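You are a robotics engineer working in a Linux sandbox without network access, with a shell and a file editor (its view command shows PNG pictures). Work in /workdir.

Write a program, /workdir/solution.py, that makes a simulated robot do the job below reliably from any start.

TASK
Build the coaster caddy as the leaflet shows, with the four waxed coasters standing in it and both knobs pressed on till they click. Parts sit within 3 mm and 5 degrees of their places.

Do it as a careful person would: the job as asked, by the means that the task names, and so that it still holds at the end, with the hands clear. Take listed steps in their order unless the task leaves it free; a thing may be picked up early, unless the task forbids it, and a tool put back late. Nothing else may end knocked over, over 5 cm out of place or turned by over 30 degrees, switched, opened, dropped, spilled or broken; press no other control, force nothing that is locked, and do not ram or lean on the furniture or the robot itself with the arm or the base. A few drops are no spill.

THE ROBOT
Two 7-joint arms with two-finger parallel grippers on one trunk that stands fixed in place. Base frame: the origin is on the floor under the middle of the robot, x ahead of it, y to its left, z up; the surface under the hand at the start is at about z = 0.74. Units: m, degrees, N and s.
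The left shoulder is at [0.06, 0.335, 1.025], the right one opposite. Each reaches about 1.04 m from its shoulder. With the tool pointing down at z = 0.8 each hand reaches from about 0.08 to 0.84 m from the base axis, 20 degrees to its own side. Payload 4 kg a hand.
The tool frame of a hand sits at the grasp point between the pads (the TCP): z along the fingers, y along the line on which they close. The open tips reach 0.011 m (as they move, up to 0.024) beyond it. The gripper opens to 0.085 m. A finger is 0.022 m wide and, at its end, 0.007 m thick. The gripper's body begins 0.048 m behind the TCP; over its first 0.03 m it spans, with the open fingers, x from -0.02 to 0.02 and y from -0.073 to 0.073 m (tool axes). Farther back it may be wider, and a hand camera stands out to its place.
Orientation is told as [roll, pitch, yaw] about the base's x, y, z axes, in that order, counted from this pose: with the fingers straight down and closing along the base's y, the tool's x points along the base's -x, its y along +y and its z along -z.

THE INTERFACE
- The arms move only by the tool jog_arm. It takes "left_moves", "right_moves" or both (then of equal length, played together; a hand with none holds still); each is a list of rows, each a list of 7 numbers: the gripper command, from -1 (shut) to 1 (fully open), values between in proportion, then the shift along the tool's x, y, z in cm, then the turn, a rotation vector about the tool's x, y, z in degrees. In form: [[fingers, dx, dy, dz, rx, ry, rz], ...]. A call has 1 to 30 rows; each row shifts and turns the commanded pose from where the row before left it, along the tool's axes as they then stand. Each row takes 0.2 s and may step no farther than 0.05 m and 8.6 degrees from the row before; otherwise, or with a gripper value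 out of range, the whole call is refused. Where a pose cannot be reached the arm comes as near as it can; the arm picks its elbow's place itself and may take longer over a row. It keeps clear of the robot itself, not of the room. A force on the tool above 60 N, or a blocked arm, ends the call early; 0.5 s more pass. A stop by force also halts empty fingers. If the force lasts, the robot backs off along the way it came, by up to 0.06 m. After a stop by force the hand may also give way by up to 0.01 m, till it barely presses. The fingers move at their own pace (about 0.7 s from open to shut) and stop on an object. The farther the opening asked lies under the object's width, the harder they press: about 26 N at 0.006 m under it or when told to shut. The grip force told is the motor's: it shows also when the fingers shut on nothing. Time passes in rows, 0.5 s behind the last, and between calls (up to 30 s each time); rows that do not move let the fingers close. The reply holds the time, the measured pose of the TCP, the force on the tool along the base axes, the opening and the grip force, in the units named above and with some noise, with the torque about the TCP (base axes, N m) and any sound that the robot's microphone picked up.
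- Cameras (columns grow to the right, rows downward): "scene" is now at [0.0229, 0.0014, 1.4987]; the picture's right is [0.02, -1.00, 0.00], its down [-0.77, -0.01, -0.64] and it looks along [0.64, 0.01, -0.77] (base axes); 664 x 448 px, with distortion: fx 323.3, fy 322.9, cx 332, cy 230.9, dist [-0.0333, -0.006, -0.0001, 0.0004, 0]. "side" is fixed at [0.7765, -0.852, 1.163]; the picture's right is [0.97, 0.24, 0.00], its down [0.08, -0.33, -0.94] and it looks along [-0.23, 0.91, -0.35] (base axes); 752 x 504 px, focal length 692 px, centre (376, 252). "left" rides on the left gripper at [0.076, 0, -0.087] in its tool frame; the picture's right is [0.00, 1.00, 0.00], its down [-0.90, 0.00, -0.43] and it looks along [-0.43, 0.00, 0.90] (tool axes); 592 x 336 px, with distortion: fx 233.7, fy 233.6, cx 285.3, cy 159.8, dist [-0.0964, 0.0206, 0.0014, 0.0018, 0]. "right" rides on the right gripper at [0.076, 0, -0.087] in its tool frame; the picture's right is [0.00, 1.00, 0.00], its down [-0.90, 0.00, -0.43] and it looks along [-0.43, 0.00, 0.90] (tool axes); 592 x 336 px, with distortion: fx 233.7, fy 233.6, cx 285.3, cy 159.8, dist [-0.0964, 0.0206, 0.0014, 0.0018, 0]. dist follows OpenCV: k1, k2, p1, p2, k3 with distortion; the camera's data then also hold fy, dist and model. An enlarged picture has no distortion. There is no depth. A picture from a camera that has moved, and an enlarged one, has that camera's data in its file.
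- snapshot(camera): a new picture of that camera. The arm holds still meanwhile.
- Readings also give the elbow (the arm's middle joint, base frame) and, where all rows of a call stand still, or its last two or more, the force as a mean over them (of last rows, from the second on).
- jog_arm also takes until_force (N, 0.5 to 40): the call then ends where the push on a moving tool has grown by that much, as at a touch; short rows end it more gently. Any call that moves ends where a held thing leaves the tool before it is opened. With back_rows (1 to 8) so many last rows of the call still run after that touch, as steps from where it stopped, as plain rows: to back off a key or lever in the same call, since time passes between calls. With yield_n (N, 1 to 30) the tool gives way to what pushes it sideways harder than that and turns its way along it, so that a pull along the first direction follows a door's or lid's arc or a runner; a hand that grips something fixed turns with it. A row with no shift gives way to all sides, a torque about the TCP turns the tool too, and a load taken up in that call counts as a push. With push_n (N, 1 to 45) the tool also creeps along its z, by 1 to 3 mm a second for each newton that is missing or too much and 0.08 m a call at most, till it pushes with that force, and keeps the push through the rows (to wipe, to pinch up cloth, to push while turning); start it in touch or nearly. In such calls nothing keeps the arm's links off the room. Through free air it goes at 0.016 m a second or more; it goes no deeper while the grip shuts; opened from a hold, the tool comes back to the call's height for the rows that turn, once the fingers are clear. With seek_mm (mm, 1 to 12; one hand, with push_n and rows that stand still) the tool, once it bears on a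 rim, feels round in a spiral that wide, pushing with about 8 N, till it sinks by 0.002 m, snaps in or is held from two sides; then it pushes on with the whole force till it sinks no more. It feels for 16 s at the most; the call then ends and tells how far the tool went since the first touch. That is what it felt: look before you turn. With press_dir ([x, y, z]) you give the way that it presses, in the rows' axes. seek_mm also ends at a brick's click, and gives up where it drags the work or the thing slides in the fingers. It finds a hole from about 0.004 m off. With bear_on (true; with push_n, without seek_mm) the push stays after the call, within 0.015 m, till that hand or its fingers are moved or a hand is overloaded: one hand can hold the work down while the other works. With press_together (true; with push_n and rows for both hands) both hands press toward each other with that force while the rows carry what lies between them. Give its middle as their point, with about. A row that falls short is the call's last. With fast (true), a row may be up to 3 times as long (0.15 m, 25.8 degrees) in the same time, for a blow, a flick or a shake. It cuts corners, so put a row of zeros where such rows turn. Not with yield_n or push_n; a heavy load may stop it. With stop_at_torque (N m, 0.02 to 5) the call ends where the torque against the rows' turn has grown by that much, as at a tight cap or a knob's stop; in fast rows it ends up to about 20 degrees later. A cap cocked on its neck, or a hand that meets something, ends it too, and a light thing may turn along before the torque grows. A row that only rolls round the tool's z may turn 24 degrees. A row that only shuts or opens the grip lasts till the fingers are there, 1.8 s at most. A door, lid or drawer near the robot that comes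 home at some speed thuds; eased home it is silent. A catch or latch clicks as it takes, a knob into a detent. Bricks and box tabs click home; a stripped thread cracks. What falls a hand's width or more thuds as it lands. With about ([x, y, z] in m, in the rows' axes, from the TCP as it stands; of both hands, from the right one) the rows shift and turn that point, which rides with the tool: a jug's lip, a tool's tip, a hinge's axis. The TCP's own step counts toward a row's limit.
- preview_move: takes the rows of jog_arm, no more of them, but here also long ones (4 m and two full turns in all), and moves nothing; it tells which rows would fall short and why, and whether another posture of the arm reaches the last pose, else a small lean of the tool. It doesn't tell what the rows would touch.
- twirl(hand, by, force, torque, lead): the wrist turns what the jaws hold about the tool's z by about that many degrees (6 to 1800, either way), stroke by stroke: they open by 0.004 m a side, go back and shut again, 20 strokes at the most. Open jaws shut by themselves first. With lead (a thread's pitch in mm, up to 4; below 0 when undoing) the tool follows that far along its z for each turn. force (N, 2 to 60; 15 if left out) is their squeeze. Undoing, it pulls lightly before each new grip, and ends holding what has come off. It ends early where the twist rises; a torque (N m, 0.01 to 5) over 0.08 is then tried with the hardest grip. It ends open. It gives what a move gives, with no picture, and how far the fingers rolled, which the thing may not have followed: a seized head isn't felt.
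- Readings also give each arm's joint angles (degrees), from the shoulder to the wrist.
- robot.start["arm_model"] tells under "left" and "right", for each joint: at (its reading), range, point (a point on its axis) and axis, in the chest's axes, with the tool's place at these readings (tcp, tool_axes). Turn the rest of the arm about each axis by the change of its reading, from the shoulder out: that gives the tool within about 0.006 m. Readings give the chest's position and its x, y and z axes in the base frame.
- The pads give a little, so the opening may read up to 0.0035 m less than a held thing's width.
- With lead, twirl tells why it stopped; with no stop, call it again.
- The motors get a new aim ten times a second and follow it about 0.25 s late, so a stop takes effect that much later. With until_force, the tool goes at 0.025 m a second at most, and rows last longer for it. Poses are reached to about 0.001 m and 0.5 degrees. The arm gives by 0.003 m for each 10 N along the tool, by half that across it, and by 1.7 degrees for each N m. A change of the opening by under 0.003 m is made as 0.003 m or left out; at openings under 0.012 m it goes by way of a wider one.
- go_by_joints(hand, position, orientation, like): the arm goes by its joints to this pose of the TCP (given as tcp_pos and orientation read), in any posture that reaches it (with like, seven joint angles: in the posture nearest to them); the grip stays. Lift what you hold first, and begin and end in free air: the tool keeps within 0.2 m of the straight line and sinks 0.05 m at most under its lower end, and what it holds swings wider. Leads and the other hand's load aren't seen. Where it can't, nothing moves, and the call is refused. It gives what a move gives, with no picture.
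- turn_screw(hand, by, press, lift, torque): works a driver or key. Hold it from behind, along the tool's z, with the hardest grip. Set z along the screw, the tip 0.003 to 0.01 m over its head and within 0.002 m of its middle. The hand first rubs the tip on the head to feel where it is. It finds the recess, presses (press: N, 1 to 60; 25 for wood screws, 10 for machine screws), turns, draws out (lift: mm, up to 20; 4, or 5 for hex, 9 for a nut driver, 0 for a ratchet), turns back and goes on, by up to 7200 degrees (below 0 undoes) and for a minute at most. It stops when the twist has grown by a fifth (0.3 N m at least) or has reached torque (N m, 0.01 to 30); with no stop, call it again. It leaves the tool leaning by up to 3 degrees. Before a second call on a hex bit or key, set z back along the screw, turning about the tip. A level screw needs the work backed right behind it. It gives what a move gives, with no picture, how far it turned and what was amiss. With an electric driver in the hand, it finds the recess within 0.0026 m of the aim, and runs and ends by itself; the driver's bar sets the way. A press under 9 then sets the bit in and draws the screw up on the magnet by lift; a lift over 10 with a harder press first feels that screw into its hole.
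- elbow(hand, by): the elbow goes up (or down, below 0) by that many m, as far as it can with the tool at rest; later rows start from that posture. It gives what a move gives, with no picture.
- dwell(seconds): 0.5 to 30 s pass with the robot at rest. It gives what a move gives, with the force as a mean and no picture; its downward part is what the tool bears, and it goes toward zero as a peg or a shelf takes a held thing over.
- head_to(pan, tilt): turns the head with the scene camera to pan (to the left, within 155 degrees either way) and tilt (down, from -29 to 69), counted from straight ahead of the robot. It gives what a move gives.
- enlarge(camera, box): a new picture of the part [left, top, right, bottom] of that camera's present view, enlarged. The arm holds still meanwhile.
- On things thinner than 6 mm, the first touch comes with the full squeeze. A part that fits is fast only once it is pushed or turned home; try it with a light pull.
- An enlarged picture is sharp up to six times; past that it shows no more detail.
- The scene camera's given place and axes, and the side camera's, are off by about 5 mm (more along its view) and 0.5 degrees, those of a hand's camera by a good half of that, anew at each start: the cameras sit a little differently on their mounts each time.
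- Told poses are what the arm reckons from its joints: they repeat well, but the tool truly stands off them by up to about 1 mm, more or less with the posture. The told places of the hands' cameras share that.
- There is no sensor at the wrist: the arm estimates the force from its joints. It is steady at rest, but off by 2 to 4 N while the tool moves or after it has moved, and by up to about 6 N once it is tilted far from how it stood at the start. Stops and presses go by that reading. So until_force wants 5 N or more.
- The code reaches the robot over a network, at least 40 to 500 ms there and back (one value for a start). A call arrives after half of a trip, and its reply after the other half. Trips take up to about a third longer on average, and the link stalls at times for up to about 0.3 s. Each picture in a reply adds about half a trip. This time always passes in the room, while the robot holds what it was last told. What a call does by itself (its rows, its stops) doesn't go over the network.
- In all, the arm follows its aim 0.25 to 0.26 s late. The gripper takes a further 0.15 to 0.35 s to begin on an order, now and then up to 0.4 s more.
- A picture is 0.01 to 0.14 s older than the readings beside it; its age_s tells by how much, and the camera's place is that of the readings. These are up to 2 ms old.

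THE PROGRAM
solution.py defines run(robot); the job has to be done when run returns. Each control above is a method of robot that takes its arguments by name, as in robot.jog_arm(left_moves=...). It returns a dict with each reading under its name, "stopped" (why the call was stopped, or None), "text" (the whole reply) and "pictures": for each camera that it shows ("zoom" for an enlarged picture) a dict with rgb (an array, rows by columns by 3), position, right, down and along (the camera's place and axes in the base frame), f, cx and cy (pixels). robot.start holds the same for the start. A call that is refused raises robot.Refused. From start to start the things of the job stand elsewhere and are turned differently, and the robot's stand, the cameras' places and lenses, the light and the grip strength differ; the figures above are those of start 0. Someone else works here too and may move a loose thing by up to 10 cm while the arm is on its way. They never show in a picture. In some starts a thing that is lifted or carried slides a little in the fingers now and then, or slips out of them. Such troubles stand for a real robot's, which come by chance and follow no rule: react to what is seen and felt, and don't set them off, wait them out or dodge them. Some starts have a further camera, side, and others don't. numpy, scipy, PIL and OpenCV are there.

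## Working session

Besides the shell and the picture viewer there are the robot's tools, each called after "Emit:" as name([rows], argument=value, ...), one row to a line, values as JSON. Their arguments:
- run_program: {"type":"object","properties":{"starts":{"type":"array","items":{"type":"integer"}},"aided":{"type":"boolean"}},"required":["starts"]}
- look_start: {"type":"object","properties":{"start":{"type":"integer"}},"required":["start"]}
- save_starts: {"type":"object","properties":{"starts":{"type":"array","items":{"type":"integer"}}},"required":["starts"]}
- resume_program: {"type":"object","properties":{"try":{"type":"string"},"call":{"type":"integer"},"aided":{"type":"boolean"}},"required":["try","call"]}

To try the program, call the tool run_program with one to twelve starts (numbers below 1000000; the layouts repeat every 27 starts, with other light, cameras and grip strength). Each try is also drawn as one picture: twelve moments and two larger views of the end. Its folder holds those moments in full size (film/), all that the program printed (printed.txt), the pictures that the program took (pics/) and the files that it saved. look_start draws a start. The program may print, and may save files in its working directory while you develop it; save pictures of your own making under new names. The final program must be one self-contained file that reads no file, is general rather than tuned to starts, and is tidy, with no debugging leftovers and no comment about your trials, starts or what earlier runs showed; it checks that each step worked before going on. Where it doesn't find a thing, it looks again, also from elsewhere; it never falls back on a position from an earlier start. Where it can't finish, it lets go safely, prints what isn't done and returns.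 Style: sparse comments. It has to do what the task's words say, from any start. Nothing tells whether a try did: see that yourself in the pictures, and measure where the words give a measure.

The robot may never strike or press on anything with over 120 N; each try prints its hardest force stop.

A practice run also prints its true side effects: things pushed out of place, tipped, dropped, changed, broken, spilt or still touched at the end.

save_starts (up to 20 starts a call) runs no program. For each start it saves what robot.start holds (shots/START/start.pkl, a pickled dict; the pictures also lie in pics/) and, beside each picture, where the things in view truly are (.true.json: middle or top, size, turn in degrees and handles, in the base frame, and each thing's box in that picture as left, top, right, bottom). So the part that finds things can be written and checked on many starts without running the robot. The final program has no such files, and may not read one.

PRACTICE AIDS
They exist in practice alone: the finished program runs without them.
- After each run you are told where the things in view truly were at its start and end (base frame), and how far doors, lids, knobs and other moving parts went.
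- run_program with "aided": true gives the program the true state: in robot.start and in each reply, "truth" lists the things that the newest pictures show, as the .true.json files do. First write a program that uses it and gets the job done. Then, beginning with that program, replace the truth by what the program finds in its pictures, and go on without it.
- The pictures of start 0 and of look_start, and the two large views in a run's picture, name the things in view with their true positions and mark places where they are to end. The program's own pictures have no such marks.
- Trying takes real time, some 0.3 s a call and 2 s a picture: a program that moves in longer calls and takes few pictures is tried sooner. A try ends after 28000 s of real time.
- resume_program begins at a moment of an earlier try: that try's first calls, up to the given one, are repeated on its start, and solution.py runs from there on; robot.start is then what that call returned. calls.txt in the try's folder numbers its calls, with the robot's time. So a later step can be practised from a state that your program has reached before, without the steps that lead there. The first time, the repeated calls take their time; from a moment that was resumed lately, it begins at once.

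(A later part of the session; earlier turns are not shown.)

```bash
cd /workdir && sed -n 160,412p runs/070_start229/log.txt | cut -c1-220
```

```text
 241       at [-1.38 -1.29] h 13.5
 244   #89 t220 r 21 {'until_force': 7} [0.459, -0.0698, 0.8964] [-0.1, -0.1, -8.6] F [-0.1, -2.0, 2.2] w 0.0118 J [  4  41 -49  92  34  63 110] STOP stopped in row 10 (right hand): F
 244       at [ 1.78 -0.8 ] h 13.4
 247   #90 t222 r 19 {'until_force': 7} [0.4592, -0.0676, 0.8965] [-0.1, -0.1, -8.6] F [0.2, -1.2, 0.9] w 0.0118 J [  4  41 -48  92  34  63 110] STOP stopped in row 10 (right hand): F
 247       at [1.64 1.4 ] h 13.5
 250   #91 t225 r 21 {'until_force': 7} [0.4582, -0.0711, 0.8965] [-0.1, -0.1, -8.6] F [-0.3, -0.4, 0.6] w 0.0118 J [  4  40 -49  92  33  62 110] STOP stopped in row 11 (right hand): F
 250       at [ 1.19 -2.21] h 13.5
 253   #92 t228 r 21 {'until_force': 7} [0.4549, -0.0685, 0.8965] [-0.1, -0.1, -8.6] F [2.4, -0.6, -0.2] w 0.0118 J [  4  40 -49  93  33  62 109] STOP stopped in row 11 (right hand): F
 253       at [-2.47 -0.14] h 13.5
 256   #93 t231 r 22 {'until_force': 7} [0.46, -0.0688, 0.8964] [-0.1, -0.1, -8.6] F [0.8, 0.0, 0.5] w 0.0118 J [  4  41 -48  92  33  63 110] STOP stopped in row 11 (right hand): F
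 256       at [2.61 0.34] h 13.4
 259   #94 t234 r 20 {'until_force': 7} [0.4578, -0.0663, 0.8966] [-0.1, -0.1, -8.6] F [0.7, -2.3, 0.9] w 0.0118 J [  5  41 -48  92  33  63 109] STOP stopped in row 10 (right hand): F
 260       at [0.06 2.47] h 13.6
 263   #95 t237 r 20 {'until_force': 7} [0.4565, -0.0673, 0.8961] [-0.1, -0.1, -8.6] F [0.7, -0.4, 0.8] w 0.0118 J [  4  40 -48  92  33  62 109] STOP stopped in row 10 (right hand): F
 263       at [-1.07  1.29] h 13.1
 267   #96 t240 r 20 {'until_force': 7} [0.457, -0.0715, 0.8964] [-0.1, -0.1, -8.6] F [1.4, 0.9, 0.6] w 0.0118 J [  4  40 -49  93  33  62 110] STOP stopped in row 11 (right hand): F
 267       at [ 0.06 -2.79] h 13.4
 267       at [ 0.06 -2.79] h 13.4
 269   #97 t241 r 4  [0.4568, -0.0716, 0.9125] [-0.1, -0.1, -8.6] F [0.3, -1.4, -1.9] w 0.0118 J [  3  39 -49  92  32  64 111]  
 269 TROUBLE the end piece didn't go home
 270   #98 preview every row is in reach
 272   #99 t245 r 9  [0.438, 0.0052, 0.9065] [0.2, -0.2, -0.3] F [0.8, -1.5, -1.3] w 0.0118 J [ 14  43 -49  86  34  67 111]  
 276   #100 t248 r 22 {'until_force': 6} [0.4383, 0.0058, 0.8898] [0.2, -0.1, -0.4] F [0.0, -0.5, -0.2] w 0.0118 J [ 14  44 -49  87  35  65 110] STOP stopped in row 11 (right hand): F
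 277   #101 t249 r 2  [0.4382, 0.0047, 0.89] [0.2, -0.1, -0.4] F [0.2, -0.2, 0.0] w 0.0241 J [ 14  44 -49  87  35  65 110]  
 279   #102 t252 r 9  [0.4379, 0.0049, 0.9595] [0.3, -0.1, -0.4] F [2.3, -0.8, -1.0] w 0.0241 J [ 13  40 -51  81  31  74 113]  
 279 STATE at call 102
 280   #103 preview every row is in reach
 280 PLAN end piece Grip right cost 0.25 part (438.3 5.4 753.5 | [ 0.   0.  -0.5]) grip (0.0 0.0 123.0 | [  0.   0. 180.]) rock 0 seat (66.0 0.0 0.0 | [  0.   0. -90.]) 0
 281   #104 preview every row is in reach
 281   #105 t254 r 1  [0.4379, 0.0046, 0.9593] [0.2, -0.1, -0.4] F [2.3, -0.6, -0.8] w 0.0241 J [ 13  40 -51  81  31  74 113]  
 285   #106 t260 r 26  [0.4384, 0.0056, 0.9368] [0.0, -0.3, 179.6] F [1.7, -1.8, 0.5] w 0.0851 J [ 38  32  -5  83   3  65 -44]  
 288   #108 snapshot right
 288     fit check_base sup 1.00 m 0.84 n 481 chg [-0.82 -1.64 -1.13 -0.18 -0.01  0.4 ] (446.2 -136.2 758.9 | [-0.2 -0.   0.4])
 288     fit check_part sup 0.77 m 0.63 n 26 chg [ 3.29  3.38 -0.42 -0.02  0.01  0.  ] (233.7 -79.7 739.6 | [-0.  0. -0.])
 288     fit check_part sup 0.85 m 0.63 n 26 chg [-2.56 -0.58 -0.29 -0.02  0.01  0.  ] (233.8 -79.6 739.7 | [-0.  0.  0.])
 288     fit check_part sup 0.92 m 0.63 n 26 chg [ 6.3   2.98 -0.69 -0.01  0.01 -0.  ] (304.4 -230.7 739.3 | [-0.  0. -0.])
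 288     fit check_part sup 0.96 m 0.62 n 26 chg [-1.53 -0.81 -0.54 -0.01  0.01 -0.  ] (304.6 -230.5 739.5 | [-0.  0. -0.])
 288     fit check_part sup 0.89 m 0.73 n 103 chg [-1.25  0.04  0.67  0.03 -0.07  0.66] (437.1 5.4 754.2 | [ 0.  -0.1  0.7])
 288     fit check_part sup 0.90 m 0.74 n 103 chg [ 0.84  0.08  0.72  0.04 -0.09  0.63] (437.1 5.5 754.2 | [ 0.  -0.1  0.6])
 290   #109 t263 r 4  [0.437, 0.0056, 0.9376] [0.0, 0.2, -179.8] F [1.4, -1.0, -0.3] w 0.0285 J [ 38  32  -5  84   3  64 -44]  
 292   #110 t266 r 13 {'until_force': 10} [0.4368, 0.0054, 0.8767] [0.1, 0.2, -179.8] F [-0.6, -1.1, 0.9] w 0.0285 J [ 38  36  -5  89   4  55 -45]  
 294   #111 t268 r 2  [0.4368, 0.0054, 0.8767] [0.0, 0.2, -179.8] F [-0.7, -1.0, 1.2] w 0.0118 J [ 38  36  -5  89   4  55 -45]  
 296   #113 snapshot right
 300   #114 t273 r 14  [0.4552, -0.0712, 0.9144] [0.0, 0.0, 171.5] F [0.6, 0.4, -1.6] w 0.0118 J [ 31  29  -3  93   2  58 -43]  
 301   #115 t274 r 1 {'until_force': 9} [0.4551, -0.0708, 0.9129] [0.0, 0.0, 171.5] F [1.7, 0.8, -1.3] w 0.0118 J [ 31  30  -3  93   2  58 -43]  
 304   #117 snapshot right
 304     held [ 1 ] weight 7.55
 304     fit sight sup 0.91 m 0.70 n 93 chg [-0.   -0.11 -0.    0.07 -0.   -0.12] (455.1 -70.7 913.2 | [-179.9   -0.    -8.4])
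 305     fit check_base sup 0.99 m 0.83 n 441 chg [-0.23  0.36 -0.87 -0.09  0.08  0.02] (446.0 -135.9 759.1 | [-0.1  0.1  0. ])
 308   #118 t278 r 8 {'until_force': 7} [0.4554, -0.0708, 0.899] [0.0, 0.0, 171.5] F [-0.1, -1.5, -1.9] w 0.0118 J [ 31  31  -3  94   2  56 -43]  
 308       at [-0.25  0.03] h 15.8
 313   #119 t283 r 19 {'until_force': 7} [0.4553, -0.0708, 0.8834] [0.0, 0.1, 171.5] F [0.6, -1.5, -0.8] w 0.0118 J [ 31  32  -3  95   2  53 -43] STOP stopped in row 18 (right hand): F
 313       at [-0.14  0.02] h 0.2
 314   #120 t284 r 2  [0.4553, -0.0708, 0.8834] [0.1, 0.1, 171.4] F [1.0, -1.2, -1.1] w 0.0244 J [ 31  32  -3  95   2  53 -43]  
 316   #121 t287 r 9  [0.455, -0.0711, 0.9536] [0.0, 0.1, 171.4] F [1.4, -1.3, -0.4] w 0.0244 J [ 31  27  -3  89   2  64 -43]  
 318   #122 t288 r 2  [0.4551, -0.0711, 0.9533] [0.1, 0.1, 171.4] F [1.4, -1.3, -0.7] w 0.0503 J [ 31  27  -3  89   2  64 -43]  
 324   #124 snapshot right
 325     fit check_base sup 0.97 m 0.82 n 449 chg [-0.01 -0.16 -0.62 -0.03  0.09 -0.02] (446.0 -136.1 759.4 | [-0.   0.1 -0. ])
 325     fit sits_right sup 0.87 m 0.62 n 100 chg [-0.02  0.06 -0.3   0.12 -0.35 -0.03] (455.6 -70.7 759.7 | [ 0.1 -0.3 -8.4])
 325     fit sits_right sup 0.68 m 0.45 n 19 chg [ 0.56 -0.    0.15  0.   -0.15 -0.  ] (456.2 -70.8 759.9 | [ 0.1 -0.5 -8.4])
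 326   #125 t292 r 2  [0.4551, -0.071, 0.9533] [0.1, 0.1, 171.4] F [1.4, -1.1, -0.5] w 0.0 J [ 31  27  -3  89   2  64 -43]  
 327   #126 t293 r 3  [0.4554, -0.0709, 0.9708] [0.0, 0.1, 171.4] F [1.7, -0.2, -0.1] w 0.0 J [ 31  26  -3  87   1  67 -43]  
 328   #127 t295 r 7 {'until_force': 10} [0.4554, -0.0706, 0.9457] [0.1, 0.1, 171.4] F [0.1, -0.6, 1.5] w 0.0 J [ 31  27  -3  90   2  63 -43]  
 331   #128 t298 r 12 {'until_force': 7} [0.4556, -0.0699, 0.9388] [0.1, 0.1, 171.4] F [-0.1, -0.5, 0.7] w 0.0 J [ 31  28  -3  90   2  62 -43] STOP stopped in row 12 (right hand): F
 331 NOTE proud 0.8
 333   #129 t300 r 7  [0.4562, -0.071, 0.9878] [0.0, 0.1, 171.4] F [1.1, -1.3, -0.4] w 0.0 J [ 31  25  -3  85   1  70 -43]  
 333 NOTE touch True
 333 STATE at call 129
 335   #130 preview every row is in reach
 335 PLAN end piece Grip right cost 0.30 part (435.6 -336.6 760.0 | [0.  0.  0.3]) grip (0.0 0.0 123.0 | [  0.   0. 180.]) rock 0 seat (-66.0 0.0 0.0 | [  0.   0. -90.]) 0
 335   #131 preview every row is in reach
 336   #132 t302 r 1  [0.4561, -0.0711, 0.9875] [0.0, 0.1, 171.4] F [0.8, -1.2, -0.3] w 0.0 J [ 31  25  -3  85   1  70 -43]  
 337   #133 t305 r 8  [0.4364, -0.3368, 0.9633] [-0.4, 0.1, -179.5] F [1.1, -1.0, -0.4] w 0.0851 J [  0  14   2 106  -1  59   3]  
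 340   #135 snapshot right
 340     fit check_base sup 0.90 m 0.74 n 575 chg [-1.34 -0.69 -0.04  0.1  -0.06  0.12] (444.6 -136.7 760.0 | [ 0.1 -0.1  0.1])
 340     fit check_part sup 0.90 m 0.80 n 105 chg [-0.77 -0.03  0.09 -0.02  0.09  0.06] (434.8 -336.6 760.1 | [-0.   0.1  0.1])
 340     fit check_part sup 0.90 m 0.80 n 105 chg [-0.77 -0.03  0.09 -0.02  0.09  0.06] (434.8 -336.6 760.1 | [-0.   0.1  0.1])
 340     fit check_part sup 0.97 m 0.77 n 137 chg [ 2.5   3.06 -0.36 -0.03  0.02  0.76] (288.3 -96.9 739.6 | [-0.   0.   0.8])
 340     fit check_part sup 0.97 m 0.77 n 137 chg [ 0.48 -0.93 -0.38 -0.03  0.02  0.76] (288.3 -96.9 739.6 | [-0.   0.   0.8])
 340     fit check_part sup 0.84 m 0.78 n 121 chg [-0.68  4.99  0.04 -0.03  0.07  0.87] (268.3 122.1 740.0 | [-0.   0.1  0.9])
 340     fit check_part sup 0.86 m 0.78 n 121 chg [ 1.23  1.19 -0.08 -0.02  0.08 -1.17] (268.2 122.3 739.9 | [-0.   0.1  0.9])
 340     fit check_part sup 0.91 m 0.74 n 124 chg [ 1.21  5.67  0.17  0.06 -0.01  0.79] (337.6 59.4 740.2 | [ 0.1 -0.   0.8])
 340     fit check_part sup 0.91 m 0.74 n 125 chg [ 1.37  3.72  0.13  0.05 -0.01 -3.21] (337.5 59.5 740.1 | [ 0.  -0.   0.9])
 340     fit check_part sup 1.00 m 0.70 n 26 chg [-1.83 -0.03 -0.51  0.01  0.   -0.  ] (232.0 -79.7 739.5 | [0. 0. 0.])
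 340     fit check_part sup 1.00 m 0.69 n 26 chg [ 0.11  0.02 -0.54  0.01  0.   -0.  ] (232.0 -79.6 739.5 | [0. 0. 0.])
 340     fit check_part sup 1.00 m 0.74 n 26 chg [-1.58  0.07 -0.52  0.01  0.03  0.  ] (302.8 -230.6 739.5 | [0. 0. 0.])
 340     fit check_part sup 1.00 m 0.74 n 26 chg [ 0.39  0.06 -0.56  0.01  0.03  0.  ] (302.8 -230.6 739.4 | [0. 0. 0.])
 342   #136 t308 r 4  [0.4351, -0.3368, 0.9631] [0.2, 0.0, -179.5] F [0.3, -1.6, -0.3] w 0.0285 J [  1  14   3 106   0  59   2]  
 344   #137 t312 r 17 {'until_force': 10} [0.4354, -0.3365, 0.8821] [0.2, 0.0, -179.5] F [0.3, -0.6, 0.6] w 0.0285 J [  1  22   2 114  -1  44   3]  
 346   #138 t314 r 2  [0.4354, -0.3365, 0.8824] [0.2, 0.0, -179.5] F [0.2, -0.7, 0.6] w 0.0118 J [  1  22   2 114  -1  44   3]  
 348   #140 snapshot right
 353   #141 t321 r 20  [0.4364, -0.202, 0.9142] [0.2, 0.0, 171.8] F [-1.1, -1.3, 2.4] w 0.0118 J [ 19  21   1 107   0  52 -27]  
 354   #142 t322 r 1 {'until_force': 9} [0.4352, -0.202, 0.9119] [0.0, -0.1, 171.8] F [0.8, -2.2, -0.5] w 0.0118 J [ 19  21   0 108   0  52 -26]  
 357   #144 snapshot right
 357     SLIDE [ 0 ] weight 7.69
 357 TROUBLE the end piece slid in the fingers
 358   #145 preview every row is in reach
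 363   #146 t329 r 22  [0.3753, -0.3949, 0.9149] [0.0, 0.1, 149.3] F [0.1, -0.2, -1.0] w 0.0118 J [ -2  12  11 120  -3  48 -15]  
 366   #147 t333 r 26 {'until_force': 12} [0.3752, -0.3946, 0.8953] [0.0, 0.1, 149.4] F [1.0, 0.3, -0.1] w 0.0118 J [ -2  14  11 122  -4  44 -14] STOP stopped in row 14 (right hand): F
 368   #148 t334 r 2  [0.3753, -0.3946, 0.8953] [0.1, 0.0, 149.4] F [1.3, 0.3, -0.8] w 0.0241 J [ -2  14  11 122  -4  44 -14]  
 369   #149 t337 r 9  [0.3754, -0.3945, 0.9653] [0.0, 0.1, 149.4] F [0.4, -0.7, 0.4] w 0.0241 J [ -2   7  12 115  -2  58 -17]  
 369 STATE at call 149
 371   #150 preview every row is in reach
 371 PLAN end piece Grip right cost 0.35 part (374.6 -394.0 753.5 | [  0.    0.  -30.5]) grip (0.0 0.0 123.0 | [0. 0. 0.]) rock 0 seat (-66.0 0.0 0.0 | [  0.   0. -90.]) 0
 371   #151 preview every row is in reach
 372   #152 t339 r 1  [0.3755, -0.3946, 0.9649] [0.1, 0.0, 149.4] F [0.3, -0.4, 0.3] w 0.0241 J [ -2   7  12 115  -2  58 -17]  
 377   #153 t345 r 26  [0.3748, -0.3936, 0.937] [0.2, 0.1, -30.4] F [0.8, -1.0, -0.1] w 0.0847 J [-21  10 -10 118   2  52 159]  
 379   #155 snapshot right
 379     fit check_base sup 0.61 m 0.43 n 402 chg [ 0.07 -1.16 -1.48 -0.4   0.08  0.3 ] (444.7 -137.9 758.5 | [-0.4  0.1  0.3])
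 379     fit check_part sup 0.81 m 0.53 n 103 chg [-1.99 -0.52 -0.33  0.01 -0.07  0.35] (372.6 -394.6 753.2 | [ 0.  -0.1  0.4])
 379     fit check_part sup 0.93 m 0.82 n 103 chg [-0.02 -0.14  0.47 -0.02  0.05  0.42] (378.6 -398.2 754.0 | [-0.   0.   0.4])
 381   #156 t349 r 4  [0.3785, -0.3981, 0.9371] [0.1, 0.1, -30.2] F [0.9, -1.2, 0.8] w 0.0281 J [-21  11 -10 117   2  52 160]  
 383   #157 t352 r 13 {'until_force': 10} [0.379, -0.3987, 0.8767] [0.0, 0.1, -30.2] F [0.8, -1.4, -0.5] w 0.0281 J [-20  18 -10 122   4  40 158]  
 385   #158 t354 r 2  [0.379, -0.3987, 0.8765] [0.1, 0.0, -30.2] F [0.7, -1.3, -0.5] w 0.0118 J [-20  18 -10 123   4  40 158]  
 387   #160 snapshot right
 395   #161 t362 r 27  [0.4357, -0.203, 0.9143] [-0.1, 0.0, -8.0] F [-0.4, -0.2, -0.4] w 0.0118 J [  5  22 -19 107   9  52 144]  
 397   #162 t363 r 1 {'until_force': 9} [0.4357, -0.2032, 0.9131] [-0.1, 0.0, -8.0] F [-0.6, -1.3, -1.7] w 0.0118 J [  5  22 -19 107   9  52 144]  
 400   #164 snapshot right
 400     held [ 1 ] weight 7.60
 400     fit sight sup 0.71 m 0.46 n 93 chg [ 0.   -0.15  0.   -0.1   0.    0.01] (435.7 -203.4 913.3 | [-180.   -0.  172.])
 400     fit check_base sup 0.61 m 0.42 n 566 chg [ 0.38 -0.84 -0.63 -0.17 -0.37  0.18] (445.1 -138.7 759.4 | [-0.2 -0.4  0.2])
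 402   #165 t367 r 8 {'until_force': 7} [0.4369, -0.2047, 0.8989] [-0.1, 0.0, -7.5] F [0.1, 0.5, -0.8] w 0.0118 J [  5  24 -18 108  10  50 144]  
 402       at [ 0.23 -0.63] h 15.9
 405   #166 t370 r 19 {'until_force': 7} [0.4362, -0.2037, 0.8906] [-0.1, 0.0, -7.6] F [1.6, -0.6, 2.1] w 0.0118 J [  5  24 -18 109  10  48 144] STOP stopped in row 11 (right hand): F
 405       at [-0.6   0.27] h 7.6
 406   #167 t371 r 2  [0.4363, -0.2037, 0.8906] [-0.2, 0.0, -7.6] F [1.7, -0.2, 2.1] w 0.0241 J [  5  24 -18 109  10  48 144]  
 408   #168 t374 r 9  [0.4363, -0.2038, 0.9605] [-0.1, 0.0, -7.6] F [0.7, 0.2, 0.1] w 0.0241 J [  3  19 -20 102   8  60 146]  
 409   #169 t375 r 2  [0.4363, -0.2034, 0.9607] [-0.1, 0.0, -7.6] F [0.6, 0.2, 0.0] w 0.05 J [  3  19 -20 102   8  61 146]  
 411   #171 snapshot right
 412     fit check_base sup 0.60 m 0.38 n 568 chg [ 0.24  0.17 -0.53 -0.4  -0.3   0.01] (445.3 -138.6 759.5 | [-0.4 -0.3  0. ])
 412     fit sits_right sup 0.89 m 0.65 n 105 chg [-1.56 -0.43 -4.48 -0.17 -0.3   0.3 ] (434.8 -204.2 755.5 | [-0.2 -0.3 -7.5])
 412     fit sits_right sup 1.00 m 0.87 n 21 chg [-0.14 -0.    0.03  0.    0.03 -0.  ] (434.7 -204.2 755.5 | [-0.2 -0.3 -7.5])
 412 STATE at call 171
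 420   #172 preview every row is in reach
 420 PLAN rail Grip right cost 0.48 part (268.2 122.3 740.0 | [  0.    0.  115.5]) grip (0.0 0.0 29.0 | [  0.   0. 180.]) rock 0 seat (0.0 55.0 16.0 | [0. 0. 0.]) 0
 421   #173 preview every row is in reach
 422   #174 t384 r 1  [0.4359, -0.2035, 0.9645] [-0.1, 0.0, -7.6] F [0.3, -0.1, 0.1] w 0.05 J [  3  18 -20 102   7  61 146]  
 424   #175 t387 r 12  [0.2677, 0.1228, 0.8399] [0.0, -0.3, -64.6] F [0.5, 0.2, -0.2] w 0.0851 J [60 39 -8 92  7 50 44]  
 426   #177 snapshot right
 426     fit check_base sup 0.68 m 0.43 n 101 chg [ 1.36  3.29 -0.28 -0.09 -0.09  0.34] (446.7 -135.3 759.7 | [-0.1 -0.1  0.3])
 426     fit check_part sup 0.75 m 0.69 n 150 chg [ 2.92  0.52 -0.86 -0.03 -0.03  0.29] (291.2 -96.4 739.1 | [-0.  -0.   0.3])
 426     fit check_part sup 0.75 m 0.69 n 150 chg [ 0.9  -1.43 -0.81 -0.03 -0.03  0.3 ] (291.2 -96.3 739.2 | [-0.  -0.   0.3])
 426     fit check_part sup 1.00 m 0.93 n 90 chg [ 2.59  0.44 -0.42  0.05  0.04  0.03] (270.8 122.8 739.6 | [0.1 0.  0. ])
 426     fit check_part sup 1.00 m 0.92 n 90 chg [ 0.6   0.43 -0.42  0.05  0.04  0.03] (270.8 122.7 739.6 | [0.1 0.  0. ])
 426     fit check_part sup 0.92 m 0.76 n 152 chg [ 2.48  0.25 -0.97  0.07 -0.13  0.27] (340.1 59.6 739.0 | [ 0.1 -0.1  0.3])
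 427     fit check_part sup 0.92 m 0.76 n 152 chg [ 0.49  0.24 -0.99  0.07 -0.13  0.26] (340.1 59.6 739.0 | [ 0.1 -0.1  0.3])
 428   #178 t390 r 4  [0.2708, 0.1228, 0.8415] [0.1, -0.1, -64.5] F [0.4, -1.2, 0.1] w 0.0255 J [60 39 -9 92  7 50 45]  
 430   #179 t394 r 15 {'until_force': 10} [0.271, 0.1223, 0.7693] [0.0, -0.1, -64.5] F [0.2, -0.5, -0.3] w 0.0255 J [60 46 -8 95  9 40 43]  
 431   #180 t396 r 2  [0.2708, 0.1231, 0.7692] [0.0, -0.1, -64.5] F [0.4, -1.4, -0.4] w 0.01 J [60 46 -8 95  9 40 43]  
 433   #182 snapshot right
 434   #183 preview every row is in reach
 435   #184 preview every row is in reach
 435 NOTE pushes [(1, 'right', '(404.8 -31.8 808.9 | [  0.  -12.  -97.4])'), (-1, 'right', '(379.6 -224.5 808.9 | [  0.   12.  -97.4])')]
 440   #185 t404 r 27  [0.3459, -0.0978, 0.8192] [0.0, 0.3, -97.2] F [-0.2, 0.0, 0.3] w 0.01 J [ 38  28  -1 119   1  32  43]  
 443   #186 t406 r 4  [0.3832, -0.1232, 0.8524] [-0.1, -0.2, -97.6] F [0.2, 0.7, -0.6] w 0.01 J [ 31  26  -2 114   1  40  49]  
 444   #187 t407 r 4 {'until_force': 9} [0.3929, -0.1236, 0.8429] [-0.1, -0.2, -97.6] F [0.7, -0.9, -1.7] w 0.01 J [ 31  28  -2 113   1  39  50]  
 446   #189 snapshot right
 446     held [ 1 ] weight 2.10
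 446     fit sight sup 0.97 m 0.76 n 74 chg [-0.   -0.08  0.    0.01  0.   -0.2 ] (392.8 -123.6 843.0 | [-179.9    0.2   82.6])
 446     fit check_base sup 0.60 m 0.38 n 374 chg [-1.   -2.14  0.23 -0.21  0.39 -0.4 ] (445.7 -137.4 760.2 | [-0.2  0.4 -0.4])
 448   #190 t411 r 7 {'until_force': 7} [0.3914, -0.1254, 0.8276] [-0.1, -0.2, -97.6] F [1.0, -0.8, 0.8] w 0.01 J [ 30  29  -2 115   1  36  50]  
 448       at [0.14 0.54] h 14.4
 452   #191 t415 r 18 {'until_force': 7} [0.3924, -0.1253, 0.8082] [-0.1, 0.1, -97.6] F [-1.7, -1.1, 3.9] w 0.01 J [ 30  32  -2 116   2  33  50]  
 452       at [ 0.53 -0.44] h -5.0
 454   #192 t417 r 2  [0.3924, -0.1254, 0.8083] [0.0, 0.1, -97.6] F [-0.7, -0.2, -0.8] w 0.0226 J [ 30  32  -2 116   2  32  50]  
 455   #193 t420 r 9  [0.3926, -0.1251, 0.8772] [0.0, 0.1, -97.6] F [0.4, -0.9, -0.6] w 0.0226 J [ 29  24  -3 112   1  45  50]  
 456   #194 preview every row is in reach
 457   #195 t422 r 5  [0.3919, -0.1259, 0.9615] [0.0, 0.1, -97.6] F [0.5, -0.8, 0.5] w 0.0226 J [ 29  16  -3 104   1  60  50]  
 458   #196 t423 r 4  [0.4065, -0.0206, 0.9671] [-0.1, -12.0, -97.4] F [0.6, -0.2, 0.2] w 0.0 J [45 32 -2 79  8 79 34]  
 459   #197 t425 r 2  [0.4065, -0.0209, 0.9672] [-0.1, -12.0, -97.4] F [-0.1, -0.5, -0.2] w 0.0 J [45 32 -2 79  8 79 34]  
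 461   #198 t428 r 12  [0.4064, -0.0213, 0.8444] [-0.1, -12.1, -97.4] F [0.7, -0.3, -0.7] w 0.0 J [45 40 -2 89  9 61 31]  
 463   #199 t430 r 7 {'until_force': 10} [0.4066, -0.021, 0.8199] [-0.1, -12.0, -97.4] F [-0.6, 0.3, 0.7] w 0.0 J [45 42 -2 90 10 58 30]  
 465   #200 t433 r 13 {'until_force': 9} [0.4054, -0.0256, 0.817] [0.1, -11.8, -97.4] F [0.5, 0.8, 1.1] w 0.0 J [45 42 -2 92 10 56 30] STOP stopped in row 10 (right hand): F
 467   #201 t435 r 9  [0.4058, -0.0202, 0.8608] [0.1, -11.9, -97.3] F [-0.7, 1.3, 0.6] w 0.0 J [45 39 -3 88 10 63 30]  
 467   #202 preview every row is in reach
 469   #203 t437 r 6  [0.4062, -0.02, 0.9667] [0.1, -11.9, -97.4] F [1.8, -0.1, -1.5] w 0.0 J [44 32 -4 79  9 79 33]  
 470   #204 t439 r 4  [0.3909, -0.1295, 0.9565] [0.1, 0.1, -98.0] F [0.3, -0.4, 0.5] w 0.0 J [ 27  16  -5 105   2  59  49]  heard: thud
 471   #205 t440 r 2  [0.3909, -0.1295, 0.9565] [0.1, -0.1, -98.0] F [0.2, -0.1, 0.4] w 0.0 J [ 28  16  -5 105   2  59  49]  
 472   #206 t443 r 10  [0.3907, -0.1298, 0.8547] [-0.1, -0.1, -98.0] F [0.7, -1.1, -0.3] w 0.0 J [ 29  26  -3 114   2  41  49]  
 474   #207 t445 r 7 {'until_force': 10} [0.3913, -0.1294, 0.8302] [0.0, -0.1, -98.0] F [0.3, -2.6, 0.8] w 0.0 J [ 29  29  -3 115   2  36  49]  
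 476   #208 t448 r 12 {'until_force': 7} [0.3915, -0.1303, 0.8163] [0.0, -0.1, -98.0] F [2.6, -0.9, 0.5] w 0.0 J [ 29  31  -3 116   3  34  48]  
 476 NOTE proud -5.7
 477   #209 t450 r 8  [0.3907, -0.1301, 0.8724] [0.0, -0.1, -98.0] F [0.9, -1.9, -0.5] w 0.0 J [ 28  24  -4 112   2  44  49]  
 477 NOTE touch False
 478   #210 preview every row is in reach
 479   #211 t452 r 5  [0.391, -0.1294, 0.9583] [0.1, 0.0, -98.0] F [-1.1, -0.2, -1.0] w 0.0 J [ 27  16  -5 105   2  59  49]  
 480   #212 t454 r 4  [0.3783, -0.2354, 0.9667] [0.0, 12.0, -97.5] F [2.1, -2.0, 0.5] w 0.0 J [  5   7   0 117 -14  55  85]  
 481   #213 t455 r 2  [0.3784, -0.2351, 0.9666] [0.0, 11.8, -97.5] F [1.8, -2.1, 1.3] w 0.0 J [  6   7   0 117 -14  55  85]  
 483   #214 t458 r 12  [0.3777, -0.2359, 0.8451] [-0.1, 11.8, -97.5] F [1.5, -3.0, 0.1] w 0.0 J [  4  21  -1 128 -23  30  96]  
 484   #215 t460 r 7 {'until_force': 10} [0.378, -0.2346, 0.8194] [-0.1, 11.8, -97.6] F [1.4, -1.3, -0.7] w 0.0 J [  3  25  -3 130 -25  25  99]  
 486   #216 t463 r 13 {'until_force': 9} [0.3789, -0.224, 0.8089] [-0.1, 11.8, -97.5] F [1.0, -0.8, 0.2] w 0.0 J [  4  27  -4 130 -26  22  98]  
 488   #217 t466 r 9  [0.3777, -0.2353, 0.8599] [0.0, 11.8, -97.5] F [2.6, -1.9, -0.8] w 0.0 J [  4  19  -1 127 -21  33  94]  
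 488   #218 preview every row is in reach
 489   #219 t468 r 6  [0.3778, -0.2352, 0.9668] [0.1, 11.8, -97.5] F [1.5, -2.0, 0.7] w 0.0 J [  6   7   0 117 -14  55  85]  
 491   #220 t470 r 4  [0.3912, -0.1293, 0.9566] [0.0, -0.1, -97.8] F [0.9, -0.2, 1.2] w 0.0 J [ 28  16  -4 105   1  59  50]  
 491   #221 t471 r 2  [0.3912, -0.1298, 0.9565] [0.0, 0.0, -97.9] F [0.6, -0.2, 0.9] w 0.0 J [ 28  16  -4 105   1  59  50]  
 493   #222 t474 r 10  [0.3918, -0.1297, 0.8554] [0.0, -0.1, -97.8] F [0.1, -1.3, -0.1] w 0.0 J [ 28  26  -4 114   2  41  49]  
 494   #223 t476 r 7 {'until_force': 10} [0.3912, -0.1293, 0.83] [-0.1, -0.1, -97.8] F [0.5, -2.5, -0.3] w 0.0 J [ 28  29  -4 115   3  36  48]  
 496   #224 t479 r 12 {'until_force': 7} [0.3914, -0.1295, 0.8166] [0.0, 0.0, -97.8] F [0.0, 0.2, 1.3] w 0.0 J [ 28  31  -3 116   3  34  48]  
 496 NOTE proud -5.4
 498   #225 t481 r 8  [0.3912, -0.1295, 0.8723] [0.0, 0.0, -97.8] F [1.8, -2.2, -1.1] w 0.0 J [ 28  24  -4 112   3  44  49]  
 498 NOTE touch False
 498   #226 preview every row is in reach
 500   #227 t483 r 5  [0.3912, -0.1303, 0.9579] [0.0, 0.0, -97.9] F [-0.5, -0.6, -1.1] w 0.0 J [ 27  16  -5 105   2  59  49]  
 500   #228 t485 r 4  [0.4064, -0.0206, 0.9667] [-0.2, -12.1, -97.6] F [1.4, 0.1, 0.7] w 0.0 J [44 32 -3 79  9 79 33]  
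 501   #229 t486 r 2  [0.4063, -0.0209, 0.967] [-0.1, -11.9, -97.6] F [0.5, -0.1, 0.6] w 0.0 J [44 32 -4 79  9 79 33]  
 503   #230 t489 r 12  [0.4066, -0.0207, 0.8449] [-0.2, -12.0, -97.6] F [2.3, -0.7, 1.0] w 0.0 J [44 40 -3 89 10 61 30]  
 504   #231 t491 r 7 {'until_force': 10} [0.4056, -0.0208, 0.8196] [-0.2, -11.9, -97.6] F [-0.9, 0.1, 0.0] w 0.0 J [44 42 -3 90 11 58 29]  
 506   #232 t494 r 13 {'until_force': 9} [0.4046, -0.0315, 0.8088] [-0.2, -11.9, -97.6] F [0.5, -0.3, 0.3] w 0.0 J [44 43 -3 92 11 55 29]  
 508   #233 t497 r 9  [0.4059, -0.0209, 0.8607] [-0.1, -11.8, -97.2] F [-0.7, -0.5, -0.1] w 0.0 J [44 39 -4 88 10 63 30]  
 508   #234 preview every row is in reach
 510   #235 t499 r 6  [0.4062, -0.0214, 0.9669] [-0.1, -11.8, -97.2] F [1.5, -0.6, 0.0] w 0.0 J [44 32 -3 80  9 79 33]  
 511   #236 t501 r 4  [0.3905, -0.1301, 0.9562] [0.3, 0.0, -97.7] F [0.1, -1.2, -0.1] w 0.0 J [ 28  16  -4 105   2  58  50]  
 512   #237 t502 r 2  [0.3906, -0.1297, 0.956] [0.2, -0.1, -97.7] F [0.3, -1.3, -0.2] w 0.0 J [ 28  16  -4 105   2  59  50]  
 514   #238 t505 r 10  [0.391, -0.1299, 0.8546] [0.2, -0.1, -97.7] F [0.7, -1.2, 0.4] w 0.0 J [ 28  26  -4 114   3  40  48]  
 515   #239 t507 r 7 {'until_force': 10} [0.391, -0.1298, 0.8294] [0.2, -0.1, -97.7] F [0.3, -0.2, 0.0] w 0.0 J [ 28  29  -4 115   4  36  48]  
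 517   #240 t510 r 12 {'until_force': 7} [0.391, -0.1295, 0.8163] [-0.2, -0.1, -98.1] F [-0.4, -1.2, 3.7] w 0.0 J [ 29  31  -3 116   2  34  48]  
 517 NOTE proud -5.7
 519   #241 t512 r 8  [0.3908, -0.1302, 0.8722] [-0.2, 0.0, -98.2] F [2.9, -1.2, -1.1] w 0.0 J [ 28  24  -4 112   2  44  49]  
 519 NOTE touch False
 519 TROUBLE the rail doesn't sit right
 520   #242 preview every row is in reach
 520   #243 preview every row is in reach
 521   #244 t514 r 3  [0.3911, -0.13, 0.919] [-0.2, 0.0, -98.2] F [1.1, -1.2, -0.3] w 0.0 J [ 28  20  -4 108   2  52  49]  
 524   #245 t519 r 17  [0.3581, -0.1375, 0.9252] [0.2, -15.0, 19.2] F [0.9, -1.9, 2.4] w 0.0851 J [ 12   9 -27 126  16  33 148]  
 526   #247 snapshot right
 527   #248 preview every row is in reach
 528   #249 preview every row is in reach
 529   #250 t522 r 1  [0.3581, -0.1373, 0.925] [0.2, -15.1, 19.2] F [1.2, -1.3, 2.0] w 0.0851 J [ 12   9 -27 126  16  33 148]  
 532   #251 t528 r 27  [0.438, -0.1757, 0.9829] [-19.4, -7.4, -159.8] F [0.2, 0.0, -0.7] w 0.0851 J [ 13  24   7  92 -20  77  19]  
 535   #252 t530 r 9  [0.4679, -0.1912, 0.9626] [-0.1, -30.0, 139.0] F [1.0, -0.5, -0.8] w 0.0851 J [ 16  36  20  81 -30  90 -31]  
 538   #254 snapshot right
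 539   #255 preview every row is in reach
 539   #256 preview every row is in reach
 540   #257 t534 r 1  [0.4682, -0.1909, 0.9707] [-0.3, -29.9, 139.2] F [1.9, -0.8, -2.4] w 0.0851 J [ 16  35  20  81 -29  91 -31]  
 544   #258 t539 r 23  [0.3641, -0.0453, 0.9372] [-0.1, -29.8, -70.5] F [-0.4, -0.7, 1.3] w 0.0851 J [55 34 -7 88 26 80 38]  
 546   #260 snapshot right
 547   #261 preview every row is in reach
 547   #262 preview every row is in reach
 548   #263 t542 r 1  [0.3641, -0.0454, 0.9375] [0.0, -29.6, -70.7] F [-0.4, -0.8, 1.4] w 0.0851 J [55 34 -7 88 26 80 38]  
 551   #264 t546 r 14  [0.4338, -0.1116, 0.9539] [0.1, -14.9, -160.9] F [-0.9, 0.6, -0.9] w 0.0851 J [34 32  8 82 -6 81 -5]  
 553   #266 snapshot right
 553     fit check_base sup 0.58 m 0.35 n 691 chg [-0.1  -0.77 -1.17 -0.4  -0.15  0.72] (445.6 -138.2 758.8 | [-0.4 -0.1  0.7])
 553     fit check_base sup 0.51 m 0.34 n 657 chg [-0.36  0.37 -0.6  -0.41  0.27 -0.24] (445.2 -137.8 759.4 | [-0.4  0.3 -0.2])
 553     fit check_base sup 0.43 m 0.25 n 674 chg [-0.48 -0.12 -0.39  0.06  0.11 -0.03] (444.7 -137.9 759.6 | [ 0.1  0.1 -0. ])
 553     fit check_base sup 0.37 m 0.24 n 711 chg [ 0.55 -0.59  0.15 -0.06 -0.14  0.  ] (445.8 -120.4 760.1 | [-0.1 -0.1 -1.6])
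 557     fit check_base sup 0.57 m 0.37 n 600 chg [ 1.46  0.74 -0.86  0.19 -0.1  -1.52] (447.9 -111.7 759.1 | [ 0.2 -0.1 -1.5])
 570   locate score 0.11 match 0.65 n 450 (395.4 -127.7 769.4 | [-0.6  6.4 85.1])
 570 LOCATED rail True loose [('(395.4 -127.7 769.4 | [-0.6  6.4 85.1])', array([ 395.4, -126.4,  780.3]))] fitted 2
 570       truth []
 570 STATE at call 266
 576   #267 preview every row is in reach
 576 PLAN rail Grip right cost 0.25 part (395.4 -127.7 769.4 | [-0.6  6.4 85.1]) grip (0.0 0.0 29.0 | [0. 0. 0.]) rock 0 seat (0.0 -55.0 16.0 | [  0.   0. 180.]) 0
```

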